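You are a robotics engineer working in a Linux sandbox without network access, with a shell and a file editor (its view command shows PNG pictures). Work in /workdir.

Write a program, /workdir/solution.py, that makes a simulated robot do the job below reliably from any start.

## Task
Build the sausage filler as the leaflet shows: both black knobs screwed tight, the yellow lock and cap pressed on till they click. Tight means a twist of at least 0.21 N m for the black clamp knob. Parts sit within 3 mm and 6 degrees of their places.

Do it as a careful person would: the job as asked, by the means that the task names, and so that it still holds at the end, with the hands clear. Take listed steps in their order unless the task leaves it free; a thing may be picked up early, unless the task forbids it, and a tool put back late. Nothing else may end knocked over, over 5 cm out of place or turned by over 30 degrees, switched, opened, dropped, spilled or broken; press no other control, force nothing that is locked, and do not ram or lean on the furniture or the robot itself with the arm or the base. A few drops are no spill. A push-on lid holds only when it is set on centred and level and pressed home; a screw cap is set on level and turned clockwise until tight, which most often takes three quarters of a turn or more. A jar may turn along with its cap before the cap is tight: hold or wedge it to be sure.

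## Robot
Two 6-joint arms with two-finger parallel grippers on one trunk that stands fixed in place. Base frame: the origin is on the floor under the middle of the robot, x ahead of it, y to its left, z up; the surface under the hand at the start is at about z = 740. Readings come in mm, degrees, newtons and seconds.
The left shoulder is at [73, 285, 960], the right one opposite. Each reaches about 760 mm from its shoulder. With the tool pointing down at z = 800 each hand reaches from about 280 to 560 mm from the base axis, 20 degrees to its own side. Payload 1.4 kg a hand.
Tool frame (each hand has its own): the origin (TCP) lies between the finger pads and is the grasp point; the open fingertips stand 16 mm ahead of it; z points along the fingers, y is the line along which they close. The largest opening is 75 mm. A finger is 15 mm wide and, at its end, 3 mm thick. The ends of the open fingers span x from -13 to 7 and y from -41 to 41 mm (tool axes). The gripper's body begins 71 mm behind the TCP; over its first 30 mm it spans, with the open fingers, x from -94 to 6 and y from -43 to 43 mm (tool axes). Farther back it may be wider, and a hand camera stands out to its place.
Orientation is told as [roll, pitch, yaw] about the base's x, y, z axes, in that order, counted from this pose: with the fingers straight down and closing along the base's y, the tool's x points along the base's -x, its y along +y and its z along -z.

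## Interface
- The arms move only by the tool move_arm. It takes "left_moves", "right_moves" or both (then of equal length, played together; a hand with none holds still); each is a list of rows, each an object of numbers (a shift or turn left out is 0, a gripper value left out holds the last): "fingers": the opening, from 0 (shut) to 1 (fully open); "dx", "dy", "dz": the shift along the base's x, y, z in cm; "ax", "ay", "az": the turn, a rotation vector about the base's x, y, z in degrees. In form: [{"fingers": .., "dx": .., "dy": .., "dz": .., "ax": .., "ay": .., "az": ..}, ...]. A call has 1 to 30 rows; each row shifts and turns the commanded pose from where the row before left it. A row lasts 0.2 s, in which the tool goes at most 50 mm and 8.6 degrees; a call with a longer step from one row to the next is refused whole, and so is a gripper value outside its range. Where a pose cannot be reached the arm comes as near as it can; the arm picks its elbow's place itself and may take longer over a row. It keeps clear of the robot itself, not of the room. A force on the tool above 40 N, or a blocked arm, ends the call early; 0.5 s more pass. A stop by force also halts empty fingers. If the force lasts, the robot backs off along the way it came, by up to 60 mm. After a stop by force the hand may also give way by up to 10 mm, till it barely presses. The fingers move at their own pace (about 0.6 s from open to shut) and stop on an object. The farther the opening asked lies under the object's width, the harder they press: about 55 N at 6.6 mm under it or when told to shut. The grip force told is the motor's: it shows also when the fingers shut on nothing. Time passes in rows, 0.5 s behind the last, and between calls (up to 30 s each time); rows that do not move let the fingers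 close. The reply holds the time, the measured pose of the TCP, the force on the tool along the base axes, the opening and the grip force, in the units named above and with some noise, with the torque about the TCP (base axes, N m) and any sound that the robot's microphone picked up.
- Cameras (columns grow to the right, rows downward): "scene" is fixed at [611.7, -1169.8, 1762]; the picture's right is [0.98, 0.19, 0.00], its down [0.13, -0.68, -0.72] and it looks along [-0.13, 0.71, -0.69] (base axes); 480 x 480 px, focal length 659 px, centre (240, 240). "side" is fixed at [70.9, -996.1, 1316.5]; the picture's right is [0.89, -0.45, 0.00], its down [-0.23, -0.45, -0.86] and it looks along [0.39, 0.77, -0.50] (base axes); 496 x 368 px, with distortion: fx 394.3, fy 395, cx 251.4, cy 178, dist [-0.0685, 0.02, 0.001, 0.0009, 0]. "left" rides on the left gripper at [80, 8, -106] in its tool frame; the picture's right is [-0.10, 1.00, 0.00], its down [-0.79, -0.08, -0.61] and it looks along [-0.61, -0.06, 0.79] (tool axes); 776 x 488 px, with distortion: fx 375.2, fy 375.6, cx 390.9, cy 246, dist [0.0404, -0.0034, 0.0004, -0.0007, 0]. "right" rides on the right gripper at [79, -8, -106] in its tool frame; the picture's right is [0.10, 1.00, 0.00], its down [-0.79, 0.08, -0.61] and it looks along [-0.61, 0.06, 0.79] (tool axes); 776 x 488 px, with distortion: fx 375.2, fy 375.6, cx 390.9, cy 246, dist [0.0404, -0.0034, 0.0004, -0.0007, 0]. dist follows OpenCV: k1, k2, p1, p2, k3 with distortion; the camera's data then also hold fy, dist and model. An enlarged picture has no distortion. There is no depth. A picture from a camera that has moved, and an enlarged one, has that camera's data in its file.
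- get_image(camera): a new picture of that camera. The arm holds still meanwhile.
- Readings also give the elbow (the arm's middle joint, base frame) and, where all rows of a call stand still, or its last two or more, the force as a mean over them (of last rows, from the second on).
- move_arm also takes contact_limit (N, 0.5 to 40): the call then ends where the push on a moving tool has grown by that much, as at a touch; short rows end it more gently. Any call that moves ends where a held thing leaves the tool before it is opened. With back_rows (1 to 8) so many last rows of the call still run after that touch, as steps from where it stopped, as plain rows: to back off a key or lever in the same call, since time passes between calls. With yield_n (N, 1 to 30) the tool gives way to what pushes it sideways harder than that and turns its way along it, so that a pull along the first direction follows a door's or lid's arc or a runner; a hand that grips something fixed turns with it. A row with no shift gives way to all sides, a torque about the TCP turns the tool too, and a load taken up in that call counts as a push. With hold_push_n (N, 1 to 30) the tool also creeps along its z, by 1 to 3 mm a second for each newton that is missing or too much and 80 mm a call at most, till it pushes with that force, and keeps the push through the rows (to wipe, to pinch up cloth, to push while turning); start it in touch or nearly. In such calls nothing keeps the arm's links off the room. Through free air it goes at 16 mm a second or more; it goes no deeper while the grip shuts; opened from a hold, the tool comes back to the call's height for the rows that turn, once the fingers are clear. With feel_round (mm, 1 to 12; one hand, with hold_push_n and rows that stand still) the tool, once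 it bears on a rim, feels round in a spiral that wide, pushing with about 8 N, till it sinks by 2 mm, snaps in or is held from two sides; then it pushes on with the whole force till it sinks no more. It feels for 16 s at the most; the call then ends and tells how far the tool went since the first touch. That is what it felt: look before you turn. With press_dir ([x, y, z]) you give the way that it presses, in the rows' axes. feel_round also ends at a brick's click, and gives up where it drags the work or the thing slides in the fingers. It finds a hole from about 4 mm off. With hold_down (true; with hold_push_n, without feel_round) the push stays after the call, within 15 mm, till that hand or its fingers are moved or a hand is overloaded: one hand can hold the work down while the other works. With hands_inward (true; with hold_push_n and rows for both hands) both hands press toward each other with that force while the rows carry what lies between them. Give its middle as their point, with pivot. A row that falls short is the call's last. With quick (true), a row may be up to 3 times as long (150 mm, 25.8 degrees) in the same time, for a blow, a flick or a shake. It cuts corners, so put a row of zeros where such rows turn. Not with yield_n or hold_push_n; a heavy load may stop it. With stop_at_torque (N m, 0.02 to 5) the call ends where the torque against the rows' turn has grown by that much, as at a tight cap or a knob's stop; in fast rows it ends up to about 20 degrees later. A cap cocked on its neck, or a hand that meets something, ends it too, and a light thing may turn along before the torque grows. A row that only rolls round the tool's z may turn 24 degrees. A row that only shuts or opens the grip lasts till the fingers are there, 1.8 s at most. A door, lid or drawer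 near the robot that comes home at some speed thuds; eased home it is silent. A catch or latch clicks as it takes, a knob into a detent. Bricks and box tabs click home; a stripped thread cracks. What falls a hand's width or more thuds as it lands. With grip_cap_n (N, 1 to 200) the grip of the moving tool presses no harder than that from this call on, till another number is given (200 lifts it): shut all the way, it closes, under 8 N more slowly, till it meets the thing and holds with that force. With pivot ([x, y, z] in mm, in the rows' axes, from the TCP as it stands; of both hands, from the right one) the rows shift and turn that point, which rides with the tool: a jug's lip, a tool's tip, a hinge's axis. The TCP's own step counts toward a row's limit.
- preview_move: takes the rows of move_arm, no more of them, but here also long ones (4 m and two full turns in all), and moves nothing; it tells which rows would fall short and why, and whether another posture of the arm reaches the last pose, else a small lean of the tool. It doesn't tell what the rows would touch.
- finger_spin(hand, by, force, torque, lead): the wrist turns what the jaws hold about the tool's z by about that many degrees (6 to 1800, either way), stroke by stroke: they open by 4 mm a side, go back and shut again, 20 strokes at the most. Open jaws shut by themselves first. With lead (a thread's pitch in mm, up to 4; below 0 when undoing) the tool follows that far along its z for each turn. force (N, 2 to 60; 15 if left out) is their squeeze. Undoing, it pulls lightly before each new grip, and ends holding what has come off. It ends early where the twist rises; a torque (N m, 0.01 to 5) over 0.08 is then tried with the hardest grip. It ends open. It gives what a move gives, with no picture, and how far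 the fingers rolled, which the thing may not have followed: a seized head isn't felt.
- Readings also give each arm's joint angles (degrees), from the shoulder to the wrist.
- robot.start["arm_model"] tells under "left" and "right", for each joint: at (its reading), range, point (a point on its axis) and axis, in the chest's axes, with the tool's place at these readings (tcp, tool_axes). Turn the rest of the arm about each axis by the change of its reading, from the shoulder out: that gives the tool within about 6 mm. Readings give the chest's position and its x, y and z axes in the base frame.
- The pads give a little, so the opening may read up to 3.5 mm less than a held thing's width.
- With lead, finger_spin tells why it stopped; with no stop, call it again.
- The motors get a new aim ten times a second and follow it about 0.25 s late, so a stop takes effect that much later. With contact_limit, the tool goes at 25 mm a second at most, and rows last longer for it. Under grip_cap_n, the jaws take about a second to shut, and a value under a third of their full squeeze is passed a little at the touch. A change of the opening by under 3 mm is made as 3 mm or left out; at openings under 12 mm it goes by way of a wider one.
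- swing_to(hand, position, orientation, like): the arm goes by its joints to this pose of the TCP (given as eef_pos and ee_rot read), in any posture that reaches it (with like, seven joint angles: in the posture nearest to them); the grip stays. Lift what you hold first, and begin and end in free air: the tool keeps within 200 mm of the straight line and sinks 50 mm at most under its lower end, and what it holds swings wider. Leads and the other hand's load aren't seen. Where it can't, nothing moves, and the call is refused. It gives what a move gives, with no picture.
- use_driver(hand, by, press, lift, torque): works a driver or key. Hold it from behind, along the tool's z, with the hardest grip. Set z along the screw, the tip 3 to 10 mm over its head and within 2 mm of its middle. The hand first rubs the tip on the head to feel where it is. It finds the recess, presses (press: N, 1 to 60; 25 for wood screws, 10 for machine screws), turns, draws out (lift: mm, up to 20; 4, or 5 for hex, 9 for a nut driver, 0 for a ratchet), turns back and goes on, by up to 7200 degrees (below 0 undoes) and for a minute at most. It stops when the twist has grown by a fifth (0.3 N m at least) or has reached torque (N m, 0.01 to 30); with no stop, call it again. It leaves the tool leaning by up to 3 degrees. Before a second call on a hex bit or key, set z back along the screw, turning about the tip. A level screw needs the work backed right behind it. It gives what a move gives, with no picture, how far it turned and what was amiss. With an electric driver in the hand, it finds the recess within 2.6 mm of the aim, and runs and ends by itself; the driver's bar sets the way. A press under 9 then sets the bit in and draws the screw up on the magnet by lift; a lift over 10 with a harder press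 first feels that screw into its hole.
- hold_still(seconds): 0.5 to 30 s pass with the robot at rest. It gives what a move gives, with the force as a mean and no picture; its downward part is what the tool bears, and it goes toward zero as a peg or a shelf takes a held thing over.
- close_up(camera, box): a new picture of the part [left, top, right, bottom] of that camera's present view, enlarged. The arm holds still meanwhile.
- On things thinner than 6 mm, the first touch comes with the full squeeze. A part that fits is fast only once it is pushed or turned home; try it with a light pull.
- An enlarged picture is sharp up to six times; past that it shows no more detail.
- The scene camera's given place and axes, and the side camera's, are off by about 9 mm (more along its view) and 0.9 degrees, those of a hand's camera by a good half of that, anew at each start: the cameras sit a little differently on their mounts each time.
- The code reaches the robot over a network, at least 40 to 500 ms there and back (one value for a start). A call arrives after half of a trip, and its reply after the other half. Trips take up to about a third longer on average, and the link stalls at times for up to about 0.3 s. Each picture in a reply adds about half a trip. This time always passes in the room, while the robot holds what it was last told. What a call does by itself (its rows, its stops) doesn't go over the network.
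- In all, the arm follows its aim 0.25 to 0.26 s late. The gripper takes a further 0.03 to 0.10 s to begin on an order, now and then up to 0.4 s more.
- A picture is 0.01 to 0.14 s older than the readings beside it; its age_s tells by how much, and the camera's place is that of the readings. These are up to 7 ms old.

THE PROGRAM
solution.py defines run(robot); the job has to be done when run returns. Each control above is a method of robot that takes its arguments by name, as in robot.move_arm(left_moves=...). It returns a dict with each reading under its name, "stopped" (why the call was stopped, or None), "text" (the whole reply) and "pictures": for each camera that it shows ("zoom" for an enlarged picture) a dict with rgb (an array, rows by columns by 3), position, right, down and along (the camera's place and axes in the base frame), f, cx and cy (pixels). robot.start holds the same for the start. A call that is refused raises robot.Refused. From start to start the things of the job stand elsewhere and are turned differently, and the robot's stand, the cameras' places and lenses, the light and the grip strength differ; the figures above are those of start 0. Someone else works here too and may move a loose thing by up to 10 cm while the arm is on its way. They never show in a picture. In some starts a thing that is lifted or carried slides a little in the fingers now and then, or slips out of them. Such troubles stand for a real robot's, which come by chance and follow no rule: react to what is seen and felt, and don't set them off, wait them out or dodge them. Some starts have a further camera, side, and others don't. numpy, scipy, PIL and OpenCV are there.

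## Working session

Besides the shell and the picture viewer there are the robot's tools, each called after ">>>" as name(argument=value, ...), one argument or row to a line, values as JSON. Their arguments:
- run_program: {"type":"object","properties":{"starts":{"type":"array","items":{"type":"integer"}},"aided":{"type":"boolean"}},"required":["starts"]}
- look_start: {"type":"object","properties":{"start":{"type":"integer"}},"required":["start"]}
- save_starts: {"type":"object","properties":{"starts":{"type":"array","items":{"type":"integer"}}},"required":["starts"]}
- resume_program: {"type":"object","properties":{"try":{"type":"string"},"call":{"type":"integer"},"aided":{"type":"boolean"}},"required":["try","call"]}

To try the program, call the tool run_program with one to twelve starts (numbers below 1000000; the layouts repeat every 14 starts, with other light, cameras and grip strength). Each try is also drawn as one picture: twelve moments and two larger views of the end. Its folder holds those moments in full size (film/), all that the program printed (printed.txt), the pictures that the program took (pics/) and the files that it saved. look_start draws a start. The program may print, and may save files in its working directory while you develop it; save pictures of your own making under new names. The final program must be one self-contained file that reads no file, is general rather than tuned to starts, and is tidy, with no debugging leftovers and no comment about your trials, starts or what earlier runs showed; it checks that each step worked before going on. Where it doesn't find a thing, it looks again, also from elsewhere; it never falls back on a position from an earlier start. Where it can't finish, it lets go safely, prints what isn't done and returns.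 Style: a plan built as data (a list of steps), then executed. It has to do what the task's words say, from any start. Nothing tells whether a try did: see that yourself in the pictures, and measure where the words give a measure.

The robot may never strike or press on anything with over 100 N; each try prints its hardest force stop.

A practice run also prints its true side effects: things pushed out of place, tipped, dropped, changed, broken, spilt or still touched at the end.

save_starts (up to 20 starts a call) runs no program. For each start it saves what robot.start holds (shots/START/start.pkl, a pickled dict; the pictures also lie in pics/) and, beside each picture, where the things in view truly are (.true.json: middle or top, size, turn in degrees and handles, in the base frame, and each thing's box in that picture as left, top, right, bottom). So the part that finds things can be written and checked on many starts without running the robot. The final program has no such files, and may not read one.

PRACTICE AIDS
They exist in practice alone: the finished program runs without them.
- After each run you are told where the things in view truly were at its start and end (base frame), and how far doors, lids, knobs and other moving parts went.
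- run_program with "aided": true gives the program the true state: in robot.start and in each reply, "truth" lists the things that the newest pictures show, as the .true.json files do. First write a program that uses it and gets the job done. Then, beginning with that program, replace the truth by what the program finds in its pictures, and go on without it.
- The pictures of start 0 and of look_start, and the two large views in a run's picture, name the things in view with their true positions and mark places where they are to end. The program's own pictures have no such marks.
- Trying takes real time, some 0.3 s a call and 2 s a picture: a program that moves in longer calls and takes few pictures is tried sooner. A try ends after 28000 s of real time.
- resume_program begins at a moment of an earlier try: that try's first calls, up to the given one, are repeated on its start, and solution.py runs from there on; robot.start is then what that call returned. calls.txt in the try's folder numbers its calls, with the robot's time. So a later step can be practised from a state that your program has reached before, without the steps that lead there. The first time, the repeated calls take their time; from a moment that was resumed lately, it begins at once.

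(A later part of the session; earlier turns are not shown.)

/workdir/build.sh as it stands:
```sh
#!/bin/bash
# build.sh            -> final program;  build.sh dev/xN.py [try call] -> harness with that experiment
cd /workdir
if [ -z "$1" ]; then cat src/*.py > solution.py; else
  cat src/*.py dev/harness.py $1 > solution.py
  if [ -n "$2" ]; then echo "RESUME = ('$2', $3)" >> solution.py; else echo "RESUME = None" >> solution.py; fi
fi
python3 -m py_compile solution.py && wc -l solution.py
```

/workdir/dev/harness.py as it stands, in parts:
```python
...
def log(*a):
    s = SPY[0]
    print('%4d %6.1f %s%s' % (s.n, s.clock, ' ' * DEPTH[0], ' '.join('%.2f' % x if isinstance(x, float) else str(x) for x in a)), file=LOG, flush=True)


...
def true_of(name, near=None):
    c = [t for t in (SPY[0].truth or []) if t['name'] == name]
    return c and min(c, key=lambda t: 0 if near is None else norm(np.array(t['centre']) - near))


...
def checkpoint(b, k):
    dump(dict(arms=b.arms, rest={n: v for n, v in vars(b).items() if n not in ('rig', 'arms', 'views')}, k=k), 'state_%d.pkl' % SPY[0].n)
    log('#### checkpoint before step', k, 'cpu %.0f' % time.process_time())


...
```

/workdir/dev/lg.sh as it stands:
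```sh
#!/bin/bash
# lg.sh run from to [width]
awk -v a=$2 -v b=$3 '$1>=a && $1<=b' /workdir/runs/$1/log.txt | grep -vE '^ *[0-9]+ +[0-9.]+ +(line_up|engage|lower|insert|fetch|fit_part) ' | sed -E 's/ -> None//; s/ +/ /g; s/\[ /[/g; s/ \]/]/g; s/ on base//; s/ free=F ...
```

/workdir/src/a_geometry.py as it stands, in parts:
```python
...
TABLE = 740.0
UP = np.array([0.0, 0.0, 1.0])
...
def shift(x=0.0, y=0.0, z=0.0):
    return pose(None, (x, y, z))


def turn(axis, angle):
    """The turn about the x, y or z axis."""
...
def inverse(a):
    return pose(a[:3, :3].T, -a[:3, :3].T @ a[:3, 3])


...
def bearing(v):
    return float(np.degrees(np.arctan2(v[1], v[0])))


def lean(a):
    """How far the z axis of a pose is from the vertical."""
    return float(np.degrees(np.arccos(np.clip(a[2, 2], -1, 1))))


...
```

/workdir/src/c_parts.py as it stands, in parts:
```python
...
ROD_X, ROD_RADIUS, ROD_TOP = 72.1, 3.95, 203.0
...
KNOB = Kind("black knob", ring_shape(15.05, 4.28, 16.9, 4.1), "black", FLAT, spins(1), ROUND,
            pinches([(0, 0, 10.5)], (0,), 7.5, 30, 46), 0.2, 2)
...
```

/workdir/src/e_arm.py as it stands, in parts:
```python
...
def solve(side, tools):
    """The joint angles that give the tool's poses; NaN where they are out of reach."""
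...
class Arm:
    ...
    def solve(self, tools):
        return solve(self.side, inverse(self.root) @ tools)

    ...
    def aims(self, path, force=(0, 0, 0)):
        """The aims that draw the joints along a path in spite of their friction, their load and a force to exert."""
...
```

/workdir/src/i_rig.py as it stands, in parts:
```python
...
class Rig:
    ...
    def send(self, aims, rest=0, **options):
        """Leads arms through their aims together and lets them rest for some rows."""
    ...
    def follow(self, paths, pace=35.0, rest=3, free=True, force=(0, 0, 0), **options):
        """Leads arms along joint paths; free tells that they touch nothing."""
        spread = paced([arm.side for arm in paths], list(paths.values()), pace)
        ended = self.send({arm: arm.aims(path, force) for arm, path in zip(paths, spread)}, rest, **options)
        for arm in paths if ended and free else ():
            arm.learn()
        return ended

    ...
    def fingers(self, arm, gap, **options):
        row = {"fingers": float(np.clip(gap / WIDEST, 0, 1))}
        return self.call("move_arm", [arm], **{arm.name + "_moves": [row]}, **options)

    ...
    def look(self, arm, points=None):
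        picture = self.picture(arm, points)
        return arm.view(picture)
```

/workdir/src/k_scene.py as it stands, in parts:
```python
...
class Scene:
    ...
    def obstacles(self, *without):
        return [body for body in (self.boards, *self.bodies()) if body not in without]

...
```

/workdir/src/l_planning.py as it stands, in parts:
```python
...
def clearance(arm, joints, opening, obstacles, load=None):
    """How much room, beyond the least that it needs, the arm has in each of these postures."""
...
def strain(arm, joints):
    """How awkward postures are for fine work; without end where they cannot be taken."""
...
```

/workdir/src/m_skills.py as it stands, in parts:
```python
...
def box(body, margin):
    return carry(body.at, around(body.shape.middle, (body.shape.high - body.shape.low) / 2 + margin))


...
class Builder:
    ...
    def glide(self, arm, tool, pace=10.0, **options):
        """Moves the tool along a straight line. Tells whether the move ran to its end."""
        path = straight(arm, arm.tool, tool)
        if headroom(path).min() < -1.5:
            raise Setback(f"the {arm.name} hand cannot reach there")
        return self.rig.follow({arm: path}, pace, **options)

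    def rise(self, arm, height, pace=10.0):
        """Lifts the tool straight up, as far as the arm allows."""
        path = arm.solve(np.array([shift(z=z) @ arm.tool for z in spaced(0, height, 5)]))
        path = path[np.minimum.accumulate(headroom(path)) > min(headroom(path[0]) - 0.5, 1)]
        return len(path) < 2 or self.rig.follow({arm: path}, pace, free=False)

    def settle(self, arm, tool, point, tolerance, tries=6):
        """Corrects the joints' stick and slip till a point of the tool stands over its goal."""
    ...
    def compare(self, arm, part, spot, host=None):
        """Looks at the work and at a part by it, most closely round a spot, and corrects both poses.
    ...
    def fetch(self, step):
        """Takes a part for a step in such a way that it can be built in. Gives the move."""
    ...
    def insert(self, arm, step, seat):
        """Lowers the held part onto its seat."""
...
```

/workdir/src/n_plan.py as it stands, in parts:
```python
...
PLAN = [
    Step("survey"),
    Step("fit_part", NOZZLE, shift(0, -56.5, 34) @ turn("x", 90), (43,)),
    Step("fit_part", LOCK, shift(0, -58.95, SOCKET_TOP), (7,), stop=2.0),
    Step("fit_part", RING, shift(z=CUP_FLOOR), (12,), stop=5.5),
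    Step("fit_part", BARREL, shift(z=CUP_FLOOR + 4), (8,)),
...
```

>>> resume_program(
  try="023_start11",
  call=126,
  aided=true,
)

```text
start 11: the program ran to its end; ended at 717 s after 198 calls; force stops 0; side effects: none; picture: runs/025_start11/film.png
truly, at the start (base frame, mm): sausage filler base middle [414.0, -232.0, 841.0], turned -88.0 degrees; filling nozzle middle [267.0, -185.0, 753.0], turned 42.0 degrees; blue sealing ring middle [415.0, 120.0, 756.0], turned -56.0 degrees; filler barrel middle [607.0, 8.0, 795.0], turned -25.0 degrees; piston middle [462.0, -57.0, 829.0], turned 9.0 degrees; red bridge middle [426.0, -445.0, 761.0], turned -114.0 degrees; nylon washer middle [534.0, -494.0, 742.0], turned 170.0 degrees; nylon washer middle [251.0, -303.0, 742.0], turned -11.0 degrees; hand wheel middle [494.0, -610.0, 747.0], turned -102.0 degrees; yellow nozzle lock middle [219.0, 112.0, 746.0], turned -56.0 degrees; black clamp knob middle [201.0, -453.0, 748.0], turned -109.0 degrees; black clamp knob middle [600.0, -172.0, 748.0], turned -68.0 degrees; yellow spindle cap middle [344.0, -391.0, 748.0], turned 19.0 degrees; washer rest middle [290.0, -390.0, 747.0], turned -90.0 degrees; nozzle rest middle [330.0, -30.0, 748.0], turned -90.0 degrees; lock rest middle [290.0, 60.0, 746.0], turned -90.0 degrees
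truly, at the end (base frame, mm): sausage filler base middle [414.0, -232.0, 841.0], turned -88.0 degrees; filling nozzle middle [318.0, -236.0, 773.0], turned -88.0 degrees; blue sealing ring middle [419.0, -231.0, 797.0], turned -126.0 degrees; filler barrel middle [419.0, -233.0, 854.0], turned -13.0 degrees; piston middle [419.0, -233.0, 888.0], turned 2.0 degrees; red bridge middle [419.0, -232.0, 914.0], turned 92.0 degrees; nylon washer middle [423.0, -304.0, 921.0], turned -173.0 degrees; nylon washer middle [417.0, -160.0, 921.0], turned 84.0 degrees; hand wheel middle [494.0, -610.0, 747.0], turned -102.0 degrees; yellow nozzle lock middle [219.0, 112.0, 746.0], turned -56.0 degrees; black clamp knob middle [201.0, -453.0, 748.0], turned -109.0 degrees; black clamp knob middle [600.0, -172.0, 748.0], turned -68.0 degrees; yellow spindle cap middle [344.0, -391.0, 748.0], turned 19.0 degrees; nozzle rest middle [330.0, -30.0, 748.0], turned -90.0 degrees; lock rest middle [290.0, 60.0, 746.0], turned -90.0 degrees; washer rest middle [290.0, -390.0, 747.0], turned -90.0 degrees
calls 324 clock 714 cpu 43
```

```bash
cd /workdir && dev/lg.sh 025_start11 126 410 170 | grep -E "compare|=engage|=lower|rub|do |####|False|!" | sed -E 's/compare right //; s/ base \[[^]]*\]//' 
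```

```text
 126 295.6 do fit_part barrel
 150 352.3 barrel [-0 0 67.1] -> True sup 0.76/882 0.88/249 true [-0.9 -2 139] relerr [-0.3 -0.1 0.3] tilt 1.9/2 yaw 89.8/75
 155 358.9 barrel [-0 0 67.1] None -> True sup 0.73/794 0.88/269 true [0.2 -0 128] relerr [0.1 -0.5 0] tilt 0.2/0 yaw 90.1/75
 157 367.5 =engage -> [-0 0 59.1] offset [1.4 0.3 1.8 0 0.1 -0.5]
 158 369.2 =lower offset [0.8 0.5 1.2 0.1 -0 0.1]
 165 374.9 barrel [-0 0 169.1] -> True sup 0.69/562 0.91/366 true [1.2 -0 114] relerr [-0.4 0.1 0.2] tilt 0.2/0 yaw 89.8/75
 165 374.9 #### checkpoint before step 5 cpu 8
 165 374.9 do fit_part piston
 184 424.2 piston [0 0 169.1] -> True sup 0.80/413 0.68/489 true [2.2 -0.1 271] relerr [-0.5 -0.7 1.1] tilt 0.3/0 yaw 90.1/91
 189 430.6 piston [0 0 169.1] barrel -> True sup 0.72/276 0.69/492 0.91/148 true [1.2 -0 264] relerr [-0.4 -0.5 1.2] tilt 0.2/0 yaw 90
 191 439.6 =engage -> [0.7 -0 59.1] offset [0.6 -0.7 103.4 -0 -0.1 0.1]
 193 448.1 =lower offset [0.1 -1.5 0.5 -0.2 -0.2 0.2]
 200 453.9 piston [0 0 237.6] -> True sup 0.82/687 0.72/231 true [1.2 -0 148] relerr [-0.1 -0.6 0.4] tilt 0.6/0 yaw 89.9/90
 200 453.9 #### checkpoint before step 6 cpu 16
 200 453.9 do fit_part red bridge
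 219 508.6 red bridge [0 0 238.2] -> True sup 0.76/843 0.59/451 true [2.3 2.9 254] relerr [0 -0.4 -1.2] tilt 1.8/1 yaw -0.3/-180
 224 515 red bridge [0 0 238.2] piston -> True sup 0.78/739 0.83/428 0.76/91 true [0.2 -0 248] relerr [-0.4 -0.6 0.3] tilt 1.5/2 ya
 226 525.1 =engage -> [1.1 -1.4 169.2] offset [1.8 -1.4 62.5 0.1 -0.1 0]
 227 527.8 =lower offset [0.6 0.6 47.5 0.2 -0.1 0]
 231 527.8 red bridge [0 0 212.2] piston -> True sup 0.80/721 0.86/406 0.61/154 true [1.1 -1 221] relerr [-0.4 -0.4 0.3] tilt 0.3/0 yaw
 233 537.1 =engage -> [1.5 -0.8 169.2] offset [1.8 0.3 37.6 0.1 -0 0]
 234 538.8 =lower offset [0.4 0.9 36.7 -0.2 -0 0.1]
 238 538.8 red bridge [0 0 203.2] None -> True sup 0.77/876 0.84/398 true [1.2 -0 210] relerr [0.2 -0.2 -0.1] tilt 0.5/1 yaw -0.0/-18
 242 551 =engage -> [0 0 169.2] offset [0.8 -0.1 27.8 0.1 -0.3 -0]
 243 554.1 =lower offset [0.7 -0.6 0.1 -0 -0.3 0]
 250 559.8 red bridge [0 0 178.7] -> True sup 0.76/1144 0.82/515 true [0.2 -0 174] relerr [-0.1 -0.5 0.3] tilt 0.4/0 yaw 0.4/-180
 250 559.8 #### checkpoint before step 7 cpu 27
 250 559.8 do fit_part washer
 267 603.4 washer [72.1 -0 203] -> True sup 0.74/1037 0.85/239 true [70.2 -1.4 218] relerr [-0.3 -0.7 0.6] tilt 0.2/1 yaw 90.0/-85
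 272 609.8 washer [72.1 -0 203] None -> True sup 0.75/944 0.58/239 true [71.3 2.5 208] relerr [-0.4 -0.8 0.8] tilt 0.3/1 yaw 90.1/-8
 279 627.2 =engage -> [72.1 -0 179] offset [-0.7 0.1 17.4 -0.1 0.2 -0]
 280 630.1 =lower offset [0.3 0.6 0.4 -0.2 -0.1 -0.3]
 287 635.8 washer [72.1 -0 182.9] -> True sup 0.74/985 0.92/338 true [72.3 1.5 181] relerr [-0.2 -0.7 0.5] tilt 1.0/0 yaw 90.0/-85
 287 635.8 #### checkpoint before step 8 cpu 34
 287 635.8 do fit_part washer
 304 681.2 washer [-72.1 0 203] -> True sup 0.79/1495 0.83/240 true [-73.7 3.6 219] relerr [-0.4 0.1 -0.1] tilt 1.1/1 yaw 104.9/171
 309 687.8 washer [-72.1 0 203] None -> True sup 0.78/1396 0.81/239 true [-70.8 1.5 209] relerr [-0.9 -0.6 0.3] tilt 0.5/0 yaw 105.
 316 705.1 =engage -> [-72.1 0 179] offset [-0.6 -0.2 15.2 -0.1 -0.2 0.4]
 317 707.8 =lower offset [-0 -0 0.3 -0.1 0 -0.1]
 324 714 washer [-72.1 0 182.9] -> True sup 0.78/1356 0.90/340 true [-71.9 0.5 181] relerr [-0 -0.3 0.3] tilt 0.7/0 yaw 105.0/172
 324 714 #### checkpoint before step 9 cpu 43
```

```bash
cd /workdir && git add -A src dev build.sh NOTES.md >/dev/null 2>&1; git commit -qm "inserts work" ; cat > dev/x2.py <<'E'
def experiment(b, first):
    step = PLAN[9]; step.stop = 12.0
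    for p in b.scene.loose:
        if p.kind is KNOB and p.at[0, 3] < 300: b.scene.parts.remove(p)
    move = b.fetch(step)
    arm, seat = move.arm, shift(z=-step.release) @ inverse(b.scene.base.at) @ move.goal
    b.insert(arm, step, seat)
    knob = arm.held
    b.compare(arm, knob, seat[:3, 3] + 20 * UP)
    checkpoint(b, 9)
    axis = b.scene.base.at @ shift(*seat[:3, 3])
    def about(tool, a): return axis @ turn('z', a) @ inverse(axis) @ tool
    def report(tag):
        b.rig.look(arm, box(knob, 10))
        t = true_of('black clamp knob', knob.middle)
        log(tag, 'true', t and (t['centre'], t['yaw'], t['tilt']), 'base', true_of('sausage filler base')['yaw'], 'tool z %.1f head %.1f' % (arm.tool[2, 3] - TABLE, bearing(-arm.tool[:, 0])), 'lag', arm.aim - arm.push - arm.reading, 'F', arm.force.round(), 'Tz %.2f' % arm.torque[2], 'open', arm.opening)
    b.glide(arm, arm.tool, free=False); report('in')
    tool = arm.tool
    angles = np.arange(-180, 181, 5.0)
    J = arm.solve(np.array([about(tool, a) for a in angles]))
    ok = np.isfinite(strain(arm, J)); ok[ok] &= clearance(arm, J[ok], 42, b.scene.obstacles(knob)) > 0
    log('ok', angles[ok][[0, -1]], ok.sum(), 'tilt', 180 - lean(tool))
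    lo, hi = max(angles[ok][0], -100), min(angles[ok][-1], 100); now = 0
    for stroke in range(7):
        while now > lo:
            to = max(now - 45, lo)
            z = arm.tool[2, 3] - tool[2, 3]
            path = arm.solve(np.array([shift(z=z) @ about(tool, a) for a in np.linspace(now, to, 12)]))
            b.rig.follow({arm: path}, 30, free=False, force=-2 * UP); now = to
            report('s%d %d' % (stroke, now))
            if abs((arm.aim - arm.push - arm.reading)[5]) > 5: checkpoint(b, 9); return
        arm.held = None; z = arm.tool[2, 3] - tool[2, 3]
        b.glide(arm, arm.tool, free=False); b.rig.fingers(arm, 44); report('open')
        b.rig.follow({arm: arm.solve(np.array([shift(z=z) @ about(tool, a) for a in np.linspace(lo, hi, 40)]))}, 35); now = hi
        b.settle(arm, shift(z=z) @ about(tool, hi), np.array([0, 0, 10.]), 1.5, 3)
        b.rig.fingers(arm, 0); report('shut')
    checkpoint(b, 9)
E
./build.sh dev/x2.py 025_start11 324
```

```text
2392 solution.pybash: git: command not found
```

>>> resume_program(
  try="025_start11",
  call=324,
  aided=true,
)

```text
start 11: the program ran to its end; ended at 1036 s after 151 calls; force stops 0; side effects: wf knob2 is still touched; picture: runs/026_start11/film.png
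truly, at the start (base frame, mm): sausage filler base middle [414.0, -232.0, 841.0], turned -88.0 degrees; filling nozzle middle [267.0, -185.0, 753.0], turned 42.0 degrees; blue sealing ring middle [415.0, 120.0, 756.0], turned -56.0 degrees; filler barrel middle [607.0, 8.0, 795.0], turned -25.0 degrees; piston middle [462.0, -57.0, 829.0], turned 9.0 degrees; red bridge middle [426.0, -445.0, 761.0], turned -114.0 degrees; nylon washer middle [534.0, -494.0, 742.0], turned 170.0 degrees; nylon washer middle [251.0, -303.0, 742.0], turned -11.0 degrees; hand wheel middle [494.0, -610.0, 747.0], turned -102.0 degrees; yellow nozzle lock middle [219.0, 112.0, 746.0], turned -56.0 degrees; black clamp knob middle [201.0, -453.0, 748.0], turned -109.0 degrees; black clamp knob middle [600.0, -172.0, 748.0], turned -68.0 degrees; yellow spindle cap middle [344.0, -391.0, 748.0], turned 19.0 degrees; washer rest middle [290.0, -390.0, 747.0], turned -90.0 degrees; nozzle rest middle [330.0, -30.0, 748.0], turned -90.0 degrees; lock rest middle [290.0, 60.0, 746.0], turned -90.0 degrees
truly, at the end (base frame, mm): sausage filler base middle [414.0, -232.0, 841.0], turned -88.0 degrees; filling nozzle middle [318.0, -236.0, 773.0], turned -88.0 degrees; blue sealing ring middle [419.0, -231.0, 797.0], turned -126.0 degrees; filler barrel middle [419.0, -233.0, 854.0], turned -13.0 degrees; piston middle [418.0, -233.0, 888.0], turned 2.0 degrees; red bridge middle [419.0, -232.0, 914.0], turned 92.0 degrees; nylon washer middle [422.0, -304.0, 921.0], turned -173.0 degrees; nylon washer middle [417.0, -160.0, 921.0], turned 84.0 degrees; hand wheel middle [494.0, -610.0, 747.0], turned -102.0 degrees; yellow nozzle lock middle [219.0, 112.0, 746.0], turned -56.0 degrees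; black clamp knob middle [201.0, -453.0, 748.0], turned -109.0 degrees; black clamp knob middle [422.0, -304.0, 935.0], turned -154.0 degrees; yellow spindle cap middle [344.0, -391.0, 748.0], turned 19.0 degrees; bridge rest middle [426.0, -445.0, 748.0], turned -114.0 degrees; washer rest middle [290.0, -390.0, 747.0], turned -90.0 degrees; nozzle rest middle [330.0, -30.0, 748.0], turned -90.0 degrees
calls 475 clock 1035 cpu 12
```

```bash
cd /workdir && dev/lg.sh 026_start11 340 480 170 | grep -vE "settle|glide|drive|sight_held" | sed -E 's/compare right //; s/ base \[[^]]*\]//' 
```

```text
 342 757 black knob [72.1 0 203] -> True sup 0.80/1238 0.92/218 true [73.2 0.4 225] relerr [-0.1 -0.6 2] tilt 0.3/0 yaw 90.2/51
 347 763.2 black knob [72.1 0 203] None -> True sup 0.80/1193 0.90/232 true [73.2 0.4 217] relerr [0.3 -0.3 2.4] tilt 0.1/0 yaw 89.7
 350 776.9 rub right [420.7 -307.2 955.2] miss [0.6 0 6 0 -0.5 -0.1] F [7 -1 3]
 350 776.9 =engage -> [72.1 0 183] offset [-0 -0.8 7 -0.5 -0 0.1]
 351 778.6 =lower offset [-0 -0.1 11.5 -0.2 -0.2 0.1]
 355 778.6 black knob [72.1 0 203] -> True sup 0.80/1099 0.88/227 true [72.2 0.5 204] relerr [-0.2 -0.2 1.4] tilt 0.2/0 yaw 90.0/5
 355 778.6 #### checkpoint before step 9 cpu 9
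 357 784.2 in true ([422.0, -304.0, 944], -37.0, 0) base -88.00 tool z 214.8 head 1.6 lag [0.4 -0.9 -1 0.7 0.6 0.8] F [0 -0 -4] Tz 0.08 open 28.50
 357 784.2 ok [-95 90] 38 tilt 33.82
 359 788.8 s0 -45 true ([422.0, -304.0, 939], -83.0, 0) base -88.00 tool z 209.9 head -43.4 lag [0.6 0.5 -1.8 1.1 1.1 0.6] F [-5 -3 -2] Tz 0.11 open 28.50
 361 793.3 s0 -90 true ([422.0, -304.0, 939], -128.0, 0) base -88.00 tool z 209.3 head -88.1 lag [0.4 0.7 -0.9 -0.4 -0.4 0.4] F [-7 -4 2] Tz 0.06 open 28.50
 363 795.9 s0 -95 true ([422.0, -304.0, 939], -133.0, 0) base -88.00 tool z 209.2 head -92.6 lag [-0.3 1.1 -1.3 0.1 -0.4 1] F [-8 -1 0] Tz 0.09 open 28.50
 366 799.5 open true ([422.0, -304.0, 939], -132.0, 0) base -88.00 tool z 209.7 head -93.1 lag [-0.2 1 -1.1 -0.1 -0.4 0.6] F [-8 -1 -2] Tz 0.10 open 43.70
 370 811.3 shut true ([422.0, -304.0, 939], -132.0, 0) base -88.00 tool z 209.7 head 91.2 lag [0.5 0.8 -0.7 -0.4 0.4 -0.3] F [-5 1 0] Tz -0.03 open 28.10
 372 815.8 s1 45 true ([422.0, -304.0, 939], -177.0, 0) base -88.00 tool z 208.7 head 47 lag [0.7 -1.1 0.5 -1.2 0.9 1.6] F [3 -4 5] Tz 0.12 open 28.10
 374 820.3 s1 0 true ([422.0, -304.0, 938], 138.0, 0) base -88.00 tool z 208.6 head 1.7 lag [0.6 -0.5 0.1 -0.9 0.8 0.9] F [5 -3 6] Tz 0.09 open 28.10
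 376 824.8 s1 -45 true ([422.0, -304.0, 938], 93.0, 0) base -88.00 tool z 209.1 head -43.3 lag [0.4 1 -0.9 -0.2 1.1 0.5] F [-5 -1 3] Tz 0.06 open 28.10
 378 829.4 s1 -90 true ([422.0, -304.0, 938], 48.0, 0) base -88.00 tool z 208.7 head -87.8 lag [0.3 1.3 -1.4 0.3 -0 1.1] F [-7 -3 1] Tz 0.08 open 28.10
 380 831.9 s1 -95 true ([422.0, -304.0, 938], 43.0, 0) base -88.00 tool z 208.5 head -92.8 lag [-0.4 1.3 -1.4 0.2 -0.2 1] F [-7 -1 1] Tz 0.11 open 28.10
 383 835.6 open true ([422.0, -304.0, 938], 43.0, 0) base -88.00 tool z 207.6 head -92.8 lag [-0.4 1 -1.1 0 -0.2 0.7] F [-9 -1 -3] Tz 0.06 open 44.10
 387 848 shut true ([422.0, -304.0, 938], 43.0, 0) base -88.00 tool z 208.3 head 91.5 lag [0.4 1 -1 -0 0.4 -0.2] F [-7 1 0] Tz -0.08 open 28.50
 389 852.5 s2 45 true ([422.0, -304.0, 938], -1.0, 0) base -88.00 tool z 207.2 head 47.2 lag [0.6 -1.1 0.4 -1 0.8 1.6] F [5 -2 4] Tz 0.09 open 28.50
 391 857.2 s2 0 true ([422.0, -304.0, 938], -46.0, 0) base -88.00 tool z 207 head 1.6 lag [0.6 -0.5 0.1 -0.7 0.8 0.8] F [5 -2 6] Tz 0.12 open 28.50
 393 861.7 s2 -45 true ([422.0, -304.0, 938], -91.0, 0) base -88.00 tool z 207.3 head -43.3 lag [0.5 1.3 -1.5 0.4 1.1 0.8] F [-6 -2 2] Tz 0.13 open 28.50
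 395 866.2 s2 -90 true ([422.0, -304.0, 938], -135.0, 0) base -88.00 tool z 206.7 head -88 lag [0.4 1.5 -1.9 0.6 -0.1 1] F [-6 -4 1] Tz 0.06 open 28.50
 397 868.8 s2 -95 true ([422.0, -304.0, 938], -140.0, 0) base -88.00 tool z 207 head -93.2 lag [-0.3 1.6 -1.9 0.6 -0.3 0.9] F [-7 -2 2] Tz 0.11 open 28.50
 400 872.5 open true ([422.0, -304.0, 938], -140.0, 0) base -88.00 tool z 207.2 head -93.5 lag [-0.3 1.2 -1.2 0.4 -0.2 0.5] F [-5 -1 -1] Tz 0.05 open 44.50
 407 889.7 shut true ([422.0, -304.0, 938], -140.0, 0) base -88.00 tool z 207 head 91 lag [-0.2 1.2 -1.3 -0.8 -0.9 0.4] F [-4 1 0] Tz 0.07 open 28.50
 409 894.4 s3 45 true ([422.0, -304.0, 937], 176.0, 0) base -88.00 tool z 206.3 head 46.8 lag [0.5 -0.7 0 -0.3 0.6 1] F [6 -2 5] Tz 0.10 open 28.50
 411 898.9 s3 0 true ([422.0, -304.0, 937], 131.0, 0) base -88.00 tool z 206 head 1.7 lag [0.4 -0.5 0 -0.5 0.4 0.8] F [5 -2 5] Tz 0.06 open 28.50
 413 903.5 s3 -45 true ([422.0, -304.0, 937], 86.0, 0) base -88.00 tool z 206.2 head -43.4 lag [0.4 1.3 -1.5 0.3 0.7 0.5] F [-6 -3 2] Tz 0.09 open 28.50
 415 908 s3 -90 true ([422.0, -304.0, 937], 43.0, 0) base -88.00 tool z 205.8 head -87.6 lag [0.3 1.5 -1.8 0.4 -0.6 1.1] F [-6 -3 1] Tz 0.12 open 28.50
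 417 910.6 s3 -95 true ([422.0, -304.0, 937], 38.0, 0) base -88.00 tool z 205.9 head -92.8 lag [-0.5 1.4 -1.7 0.3 -0.7 0.8] F [-6 -2 2] Tz 0.06 open 28.50
 420 914.3 open true ([422.0, -304.0, 937], 38.0, 0) base -88.00 tool z 206 head -93 lag [-0.3 1.4 -1.6 0.1 -0.4 0.6] F [-6 -2 -1] Tz 0.04 open 44.50
 424 926 shut true ([422.0, -304.0, 937], 38.0, 0) base -88.00 tool z 205.6 head 91.3 lag [0.3 1.2 -1.4 0.2 0.4 -0.4] F [-6 1 0] Tz -0.02 open 28.90
 426 930.5 s4 45 true ([422.0, -304.0, 937], -7.0, 0) base -88.00 tool z 204.6 head 47.2 lag [0.4 -0.8 0.1 -0.4 0.7 1.4] F [4 -2 4] Tz 0.07 open 28.50
 428 935 s4 0 true ([422.0, -304.0, 937], -52.0, 0) base -88.00 tool z 204.2 head 2 lag [0.4 -0.4 -0.1 -0.2 0.5 1] F [4 -1 5] Tz 0.11 open 28.50
 430 939.5 s4 -45 true ([422.0, -304.0, 936], -96.0, 0) base -88.00 tool z 204.7 head -42.7 lag [0.3 1.3 -1.5 0.5 0.7 1.2] F [-7 -2 1] Tz 0.14 open 28.50
 432 944.1 s4 -90 true ([422.0, -304.0, 936], -141.0, 0) base -88.00 tool z 204.3 head -87.6 lag [0.3 1.4 -1.8 0.4 -0.5 1.2] F [-6 -4 2] Tz 0.07 open 28.50
 434 946.7 s4 -95 true ([422.0, -304.0, 936], -146.0, 0) base -88.00 tool z 204.4 head -92.6 lag [-0.4 1.3 -1.6 0.2 -0.8 1] F [-7 -2 2] Tz 0.07 open 28.50
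 437 950.4 open true ([422.0, -304.0, 936], -146.0, 0) base -88.00 tool z 204.5 head -93 lag [-0.4 1.3 -1.5 0.1 -0.5 0.7] F [-7 -0 -2] Tz 0.05 open 43.70
 441 962.1 shut true ([422.0, -304.0, 936], -146.0, 0) base -88.00 tool z 204.4 head 91.2 lag [0.4 1 -1.1 -0.2 0.3 -0.3] F [-7 1 -1] Tz -0.10 open 28.90
 443 966.6 s5 45 true ([422.0, -304.0, 936], 171.0, 0) base -88.00 tool z 203.3 head 47.6 lag [0.7 -1 0.3 -0.8 1 2] F [4 -2 3] Tz 0.13 open 28.90
 445 971.2 s5 0 true ([422.0, -304.0, 936], 125.0, 0) base -88.00 tool z 203.1 head 2.1 lag [0.5 -0.6 0.2 -0.8 0.7 1.2] F [4 -1 5] Tz 0.13 open 28.90
 447 975.7 s5 -45 true ([422.0, -304.0, 936], 80.0, 0) base -88.00 tool z 203.4 head -43 lag [0.3 1.2 -1.3 0.1 0.8 0.8] F [-6 -3 3] Tz 0.10 open 28.90
 449 980.2 s5 -90 true ([422.0, -304.0, 936], 35.0, 0) base -88.00 tool z 203.3 head -88 lag [0.2 1 -1.1 -0.4 -0.4 0.5] F [-7 -2 1] Tz 0.07 open 28.90
 451 982.7 s5 -95 true ([422.0, -304.0, 936], 31.0, 0) base -88.00 tool z 203.3 head -92.7 lag [-0.4 1.3 -1.5 0 -0.5 0.8] F [-6 -1 2] Tz 0.07 open 28.90
 454 986.4 open true ([422.0, -304.0, 936], 31.0, 0) base -88.00 tool z 203.8 head -93 lag [-0.4 1.3 -1.4 -0.1 -0.5 0.6] F [-6 -1 -1] Tz 0.06 open 43.70
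 458 998.3 shut true ([422.0, -304.0, 936], 31.0, 0) base -88.00 tool z 203.4 head 91.2 lag [0.5 1 -1.1 -0.2 0.4 -0.3] F [-8 2 -1] Tz -0.08 open 28.90
 460 1002.8 s6 45 true ([422.0, -304.0, 935], -14.0, 0) base -88.00 tool z 202.5 head 47 lag [0.7 -0.8 0.1 -0.5 0.9 1.4] F [3 -3 5] Tz 0.12 open 28.90
 462 1007.4 s6 0 true ([422.0, -304.0, 935], -59.0, 0) base -88.00 tool z 202.3 head 2 lag [0.5 -0.4 -0 -0.5 0.7 1] F [3 -1 5] Tz 0.12 open 28.90
 464 1011.9 s6 -45 true ([422.0, -304.0, 935], -104.0, 0) base -88.00 tool z 202.6 head -43.1 lag [0.4 1.2 -1.3 -0 1 0.7] F [-8 -2 2] Tz 0.10 open 28.90
 466 1016.4 s6 -90 true ([422.0, -304.0, 935], -149.0, 0) base -88.00 tool z 202.7 head -87.7 lag [0.3 1.3 -1.5 0.1 -0.4 1] F [-7 -4 2] Tz 0.08 open 28.90
 468 1019 s6 -95 true ([422.0, -304.0, 935], -154.0, 0) base -88.00 tool z 202.6 head -92.5 lag [-0.4 1.3 -1.6 0.2 -0.5 1.2] F [-7 -1 1] Tz 0.10 open 28.90
 471 1022.7 open true ([422.0, -304.0, 935], -154.0, 0) base -88.00 tool z 202.8 head -92.8 lag [-0.4 1.2 -1.3 -0.1 -0.5 0.6] F [-7 -2 -2] Tz 0.09 open 43.70
 475 1035 shut true ([422.0, -304.0, 935], -154.0, 0) base -88.00 tool z 202.2 head 91.1 lag [0.3 0.9 -1 -0.3 0.3 -0.5] F [-7 1 -0] Tz -0.09 open 28.90
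 475 1035 #### checkpoint before step 9 cpu 12
```

```bash
cd /workdir && cat > dev/x3.py <<'E'
def experiment(b, first):
    arm = b.arms[1]; knob = [p for p in b.scene.loose if p.kind is KNOB][0]
    axis = b.scene.base.at @ shift(ROD_X, 0, 183)
    def about(tool, a): return axis @ turn('z', a) @ inverse(axis) @ tool
    def report(tag):
        b.rig.look(arm, box(knob, 10))
        t = true_of('black clamp knob', knob.middle)
        log(tag, 'true', t and (t['centre'][2], t['yaw']), 'base', true_of('sausage filler base')['yaw'], 'tool z %.1f head %.1f' % (arm.tool[2, 3] - TABLE, bearing(-arm.tool[:, 0])), 'lag', arm.aim - arm.push - arm.reading, 'F', arm.force.round(), 'Tz %.2f' % arm.torque[2])
    tool = about(arm.tool, -90); lo, hi, now = -95, 90, 90
    for stroke in range(8):
        z = arm.tool[2, 3] - tool[2, 3]
        path = arm.solve(np.array([shift(z=z - (now - a) / 288) @ about(tool, a) for a in np.linspace(now, lo, 40)]))
        ended = b.rig.follow({arm: path}, 30, free=False, force=-1 * UP, stop_at_torque=0.2)
        report('s%d %s' % (stroke, ended))
        if not ended and arm.tool[2, 3] - TABLE < 200.5:
            checkpoint(b, 9)
            tool = arm.tool
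            for k in range(1, 14):
                b.rig.send({arm: arm.aims(arm.solve(np.array([about(tool, -1.5 * k)])))}, 3); report('t%d' % k)
                if 'crack' in b.rig.heard: break
            b.glide(arm, arm.tool, free=False); report('relaxed')
            b.rig.fingers(arm, 44); report('open'); b.rise(arm, 30)
            checkpoint(b, 9)
            return
        now = bearing(-arm.tool[:, 0]) - bearing(-tool[:, 0]); z = arm.tool[2, 3] - tool[2, 3]
        b.glide(arm, arm.tool, free=False); b.rig.fingers(arm, 44)
        b.rig.follow({arm: arm.solve(np.array([shift(z=z) @ about(tool, a) for a in np.linspace(now, hi, 40)]))}, 35); now = hi
        b.settle(arm, shift(z=z) @ about(tool, hi), np.array([0, 0, 10.]), 1.5, 3)
        b.rig.fingers(arm, 0)
E
./build.sh dev/x3.py 026_start11 475
```

```text
2384 solution.py
```

>>> resume_program(
  try="026_start11",
  call=475,
  aided=true,
)

```text
start 11: the program ran to its end; ended at 1223 s after 73 calls; force stops 0; side effects: none; picture: runs/027_start11/film.png
truly, at the start (base frame, mm): sausage filler base middle [414.0, -232.0, 841.0], turned -88.0 degrees; filling nozzle middle [267.0, -185.0, 753.0], turned 42.0 degrees; blue sealing ring middle [415.0, 120.0, 756.0], turned -56.0 degrees; filler barrel middle [607.0, 8.0, 795.0], turned -25.0 degrees; piston middle [462.0, -57.0, 829.0], turned 9.0 degrees; red bridge middle [426.0, -445.0, 761.0], turned -114.0 degrees; nylon washer middle [534.0, -494.0, 742.0], turned 170.0 degrees; nylon washer middle [251.0, -303.0, 742.0], turned -11.0 degrees; hand wheel middle [494.0, -610.0, 747.0], turned -102.0 degrees; yellow nozzle lock middle [219.0, 112.0, 746.0], turned -56.0 degrees; black clamp knob middle [201.0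, -453.0, 748.0], turned -109.0 degrees; black clamp knob middle [600.0, -172.0, 748.0], turned -68.0 degrees; yellow spindle cap middle [344.0, -391.0, 748.0], turned 19.0 degrees; washer rest middle [290.0, -390.0, 747.0], turned -90.0 degrees; nozzle rest middle [330.0, -30.0, 748.0], turned -90.0 degrees; lock rest middle [290.0, 60.0, 746.0], turned -90.0 degrees
truly, at the end (base frame, mm): sausage filler base middle [414.0, -232.0, 841.0], turned -88.0 degrees; filling nozzle middle [318.0, -235.0, 773.0], turned -88.0 degrees; filler barrel middle [419.0, -233.0, 854.0], turned -13.0 degrees; piston middle [419.0, -233.0, 888.0], turned 2.0 degrees; red bridge middle [419.0, -233.0, 914.0], turned 93.0 degrees; nylon washer middle [423.0, -304.0, 921.0], turned -173.0 degrees; nylon washer middle [417.0, -161.0, 921.0], turned 84.0 degrees; hand wheel middle [494.0, -610.0, 747.0], turned -102.0 degrees; yellow nozzle lock middle [219.0, 112.0, 746.0], turned -56.0 degrees; black clamp knob middle [201.0, -453.0, 748.0], turned -109.0 degrees; black clamp knob middle [422.0, -304.0, 932.0], turned -56.0 degrees; yellow spindle cap middle [344.0, -391.0, 748.0], turned 19.0 degrees; bridge rest middle [426.0, -445.0, 748.0], turned -114.0 degrees; washer rest middle [290.0, -390.0, 747.0], turned -90.0 degrees; nozzle rest middle [330.0, -30.0, 748.0], turned -90.0 degrees; sausage filler leaflet middle [733.0, -493.0, 873.0], turned -96.0 degrees
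calls 548 clock 1222 cpu 3
```

```bash
cd /workdir && dev/lg.sh 027_start11 475 600 170 | grep -vE "settle|glide|drive|sight_held|stop_at_torque': 0.2} $" | sed -E 's/compare right //; s/ base \[[^]]*\]//' 
```

```text
 478 1048.7 s0 True true (934.0, 21.0) base -88.00 tool z 201.4 head -92.4 lag [-0.5 1.2 -1.4 -0.4 -0.5 1.2] F [-8 -2 1] Tz 0.09
 486 1076.6 s1 True true (934.0, -165.0) base -88.00 tool z 200.5 head -93 lag [-0.3 1.3 -1.5 -0.3 -0.3 0.9] F [-8 -1 -1] Tz 0.13
 494 1105.3 s2 True true (933.0, 10.0) base -88.00 tool z 198.9 head -92.2 lag [-0.3 1.4 -1.8 0.2 -0.4 1.8] F [-6 -2 -0] Tz 0.08
 502 1134.7 s3 True true (932.0, -172.0) base -88.00 tool z 198.4 head -92.8 lag [-0.4 1.2 -1.5 -0.2 -0.4 1.1] F [-8 -2 1] Tz 0.10
 510 1163.2 s4 True true (932.0, 5.0) base -88.00 tool z 198.1 head -92.4 lag [-0.4 1.3 -1.6 -0.1 -0.4 1.5] F [-6 -2 -0] Tz 0.12
 516 1184.2 ! move_arm {'stop_at_torque': 0.2} stopped in row 14 (right hand): the torque grew by the amount asked; the commanded pose is now the measured one
 517 1184.2 s5 False true (932.0, -50.0) base -88.00 tool z 198 head 36.6 lag [0 -0 0.1 -0 -0 -0] F [-3 2 0] Tz -0.17
 517 1184.2 #### checkpoint before step 9 cpu 2
 519 1186.5 t1 true (932.0, -50.0) base -88.00 tool z 197.8 head 36.5 lag [0.6 -1.2 0.8 -1.1 1.4 2.2] F [3 -3 0] Tz 0.25
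 521 1188.8 t2 true (932.0, -50.0) base -88.00 tool z 197.7 head 35.9 lag [0.5 -1.6 1.3 -1.7 1.4 3.1] F [6 -4 2] Tz 0.40
 523 1191.3 t3 true (932.0, -51.0) base -88.00 tool z 197.8 head 34.9 lag [0.4 -1.7 1.6 -2.1 1.2 3.5] F [6 -4 1] Tz 0.43
 525 1193.7 t4 true (932.0, -53.0) base -88.00 tool z 197.9 head 33.3 lag [0.5 -1.7 1.5 -2 1.4 3.4] F [7 -3 3] Tz 0.44
 527 1196 t5 true (932.0, -53.0) base -88.00 tool z 197.8 head 32 lag [0.5 -1.6 1.4 -1.8 1.5 3.6] F [7 -4 2] Tz 0.51
 529 1198.3 t6 true (932.0, -54.0) base -88.00 tool z 197.6 head 30.8 lag [0.5 -1.6 1.3 -1.7 1.5 3.7] F [6 -4 2] Tz 0.49
 531 1200.7 t7 true (932.0, -54.0) base -88.00 tool z 197.6 head 29.4 lag [0.5 -1.5 1.1 -1.4 1.5 3.7] F [6 -4 2] Tz 0.50
 533 1203 t8 true (932.0, -54.0) base -88.00 tool z 197.2 head 27.9 lag [0.5 -1.5 1 -1.2 1.5 3.7] F [4 -3 1] Tz 0.44
 535 1205.4 t9 true (932.0, -55.0) base -88.00 tool z 197.6 head 26.4 lag [0.5 -1.5 1.1 -1.2 1.6 3.6] F [6 -3 1] Tz 0.39
 537 1207.7 t10 true (932.0, -55.0) base -88.00 tool z 197.7 head 23.9 lag [0.4 -1.5 1.1 -1.2 1.3 2.7] F [7 -3 1] Tz 0.27
 539 1210.1 t11 true (932.0, -55.0) base -88.00 tool z 197.4 head 22.9 lag [0.6 -1.6 1.3 -1.5 1.7 3.4] F [6 -3 -0] Tz 0.36
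 541 1212.5 t12 true (932.0, -55.0) base -88.00 tool z 197.6 head 21.9 lag [0.6 -1.6 1.3 -1.6 1.7 3.8] F [6 -3 2] Tz 0.46
 543 1214.8 t13 true (932.0, -56.0) base -88.00 tool z 197.8 head 20.7 lag [0.6 -1.6 1.4 -1.8 1.7 4] F [6 -4 1] Tz 0.53
 545 1217.1 relaxed true (932.0, -56.0) base -88.00 tool z 197.6 head 20.5 lag [0.4 -1.1 0.6 -0.5 0.7 0.7] F [3 -2 -0] Tz -0.06
 547 1219.1 open true (932.0, -56.0) base -88.00 tool z 197.7 head 20.6 lag [0.4 -1.1 0.6 -0.5 0.6 0.7] F [0 -1 -2] Tz -0.07
 548 1222.4 #### checkpoint before step 9 cpu 3
```

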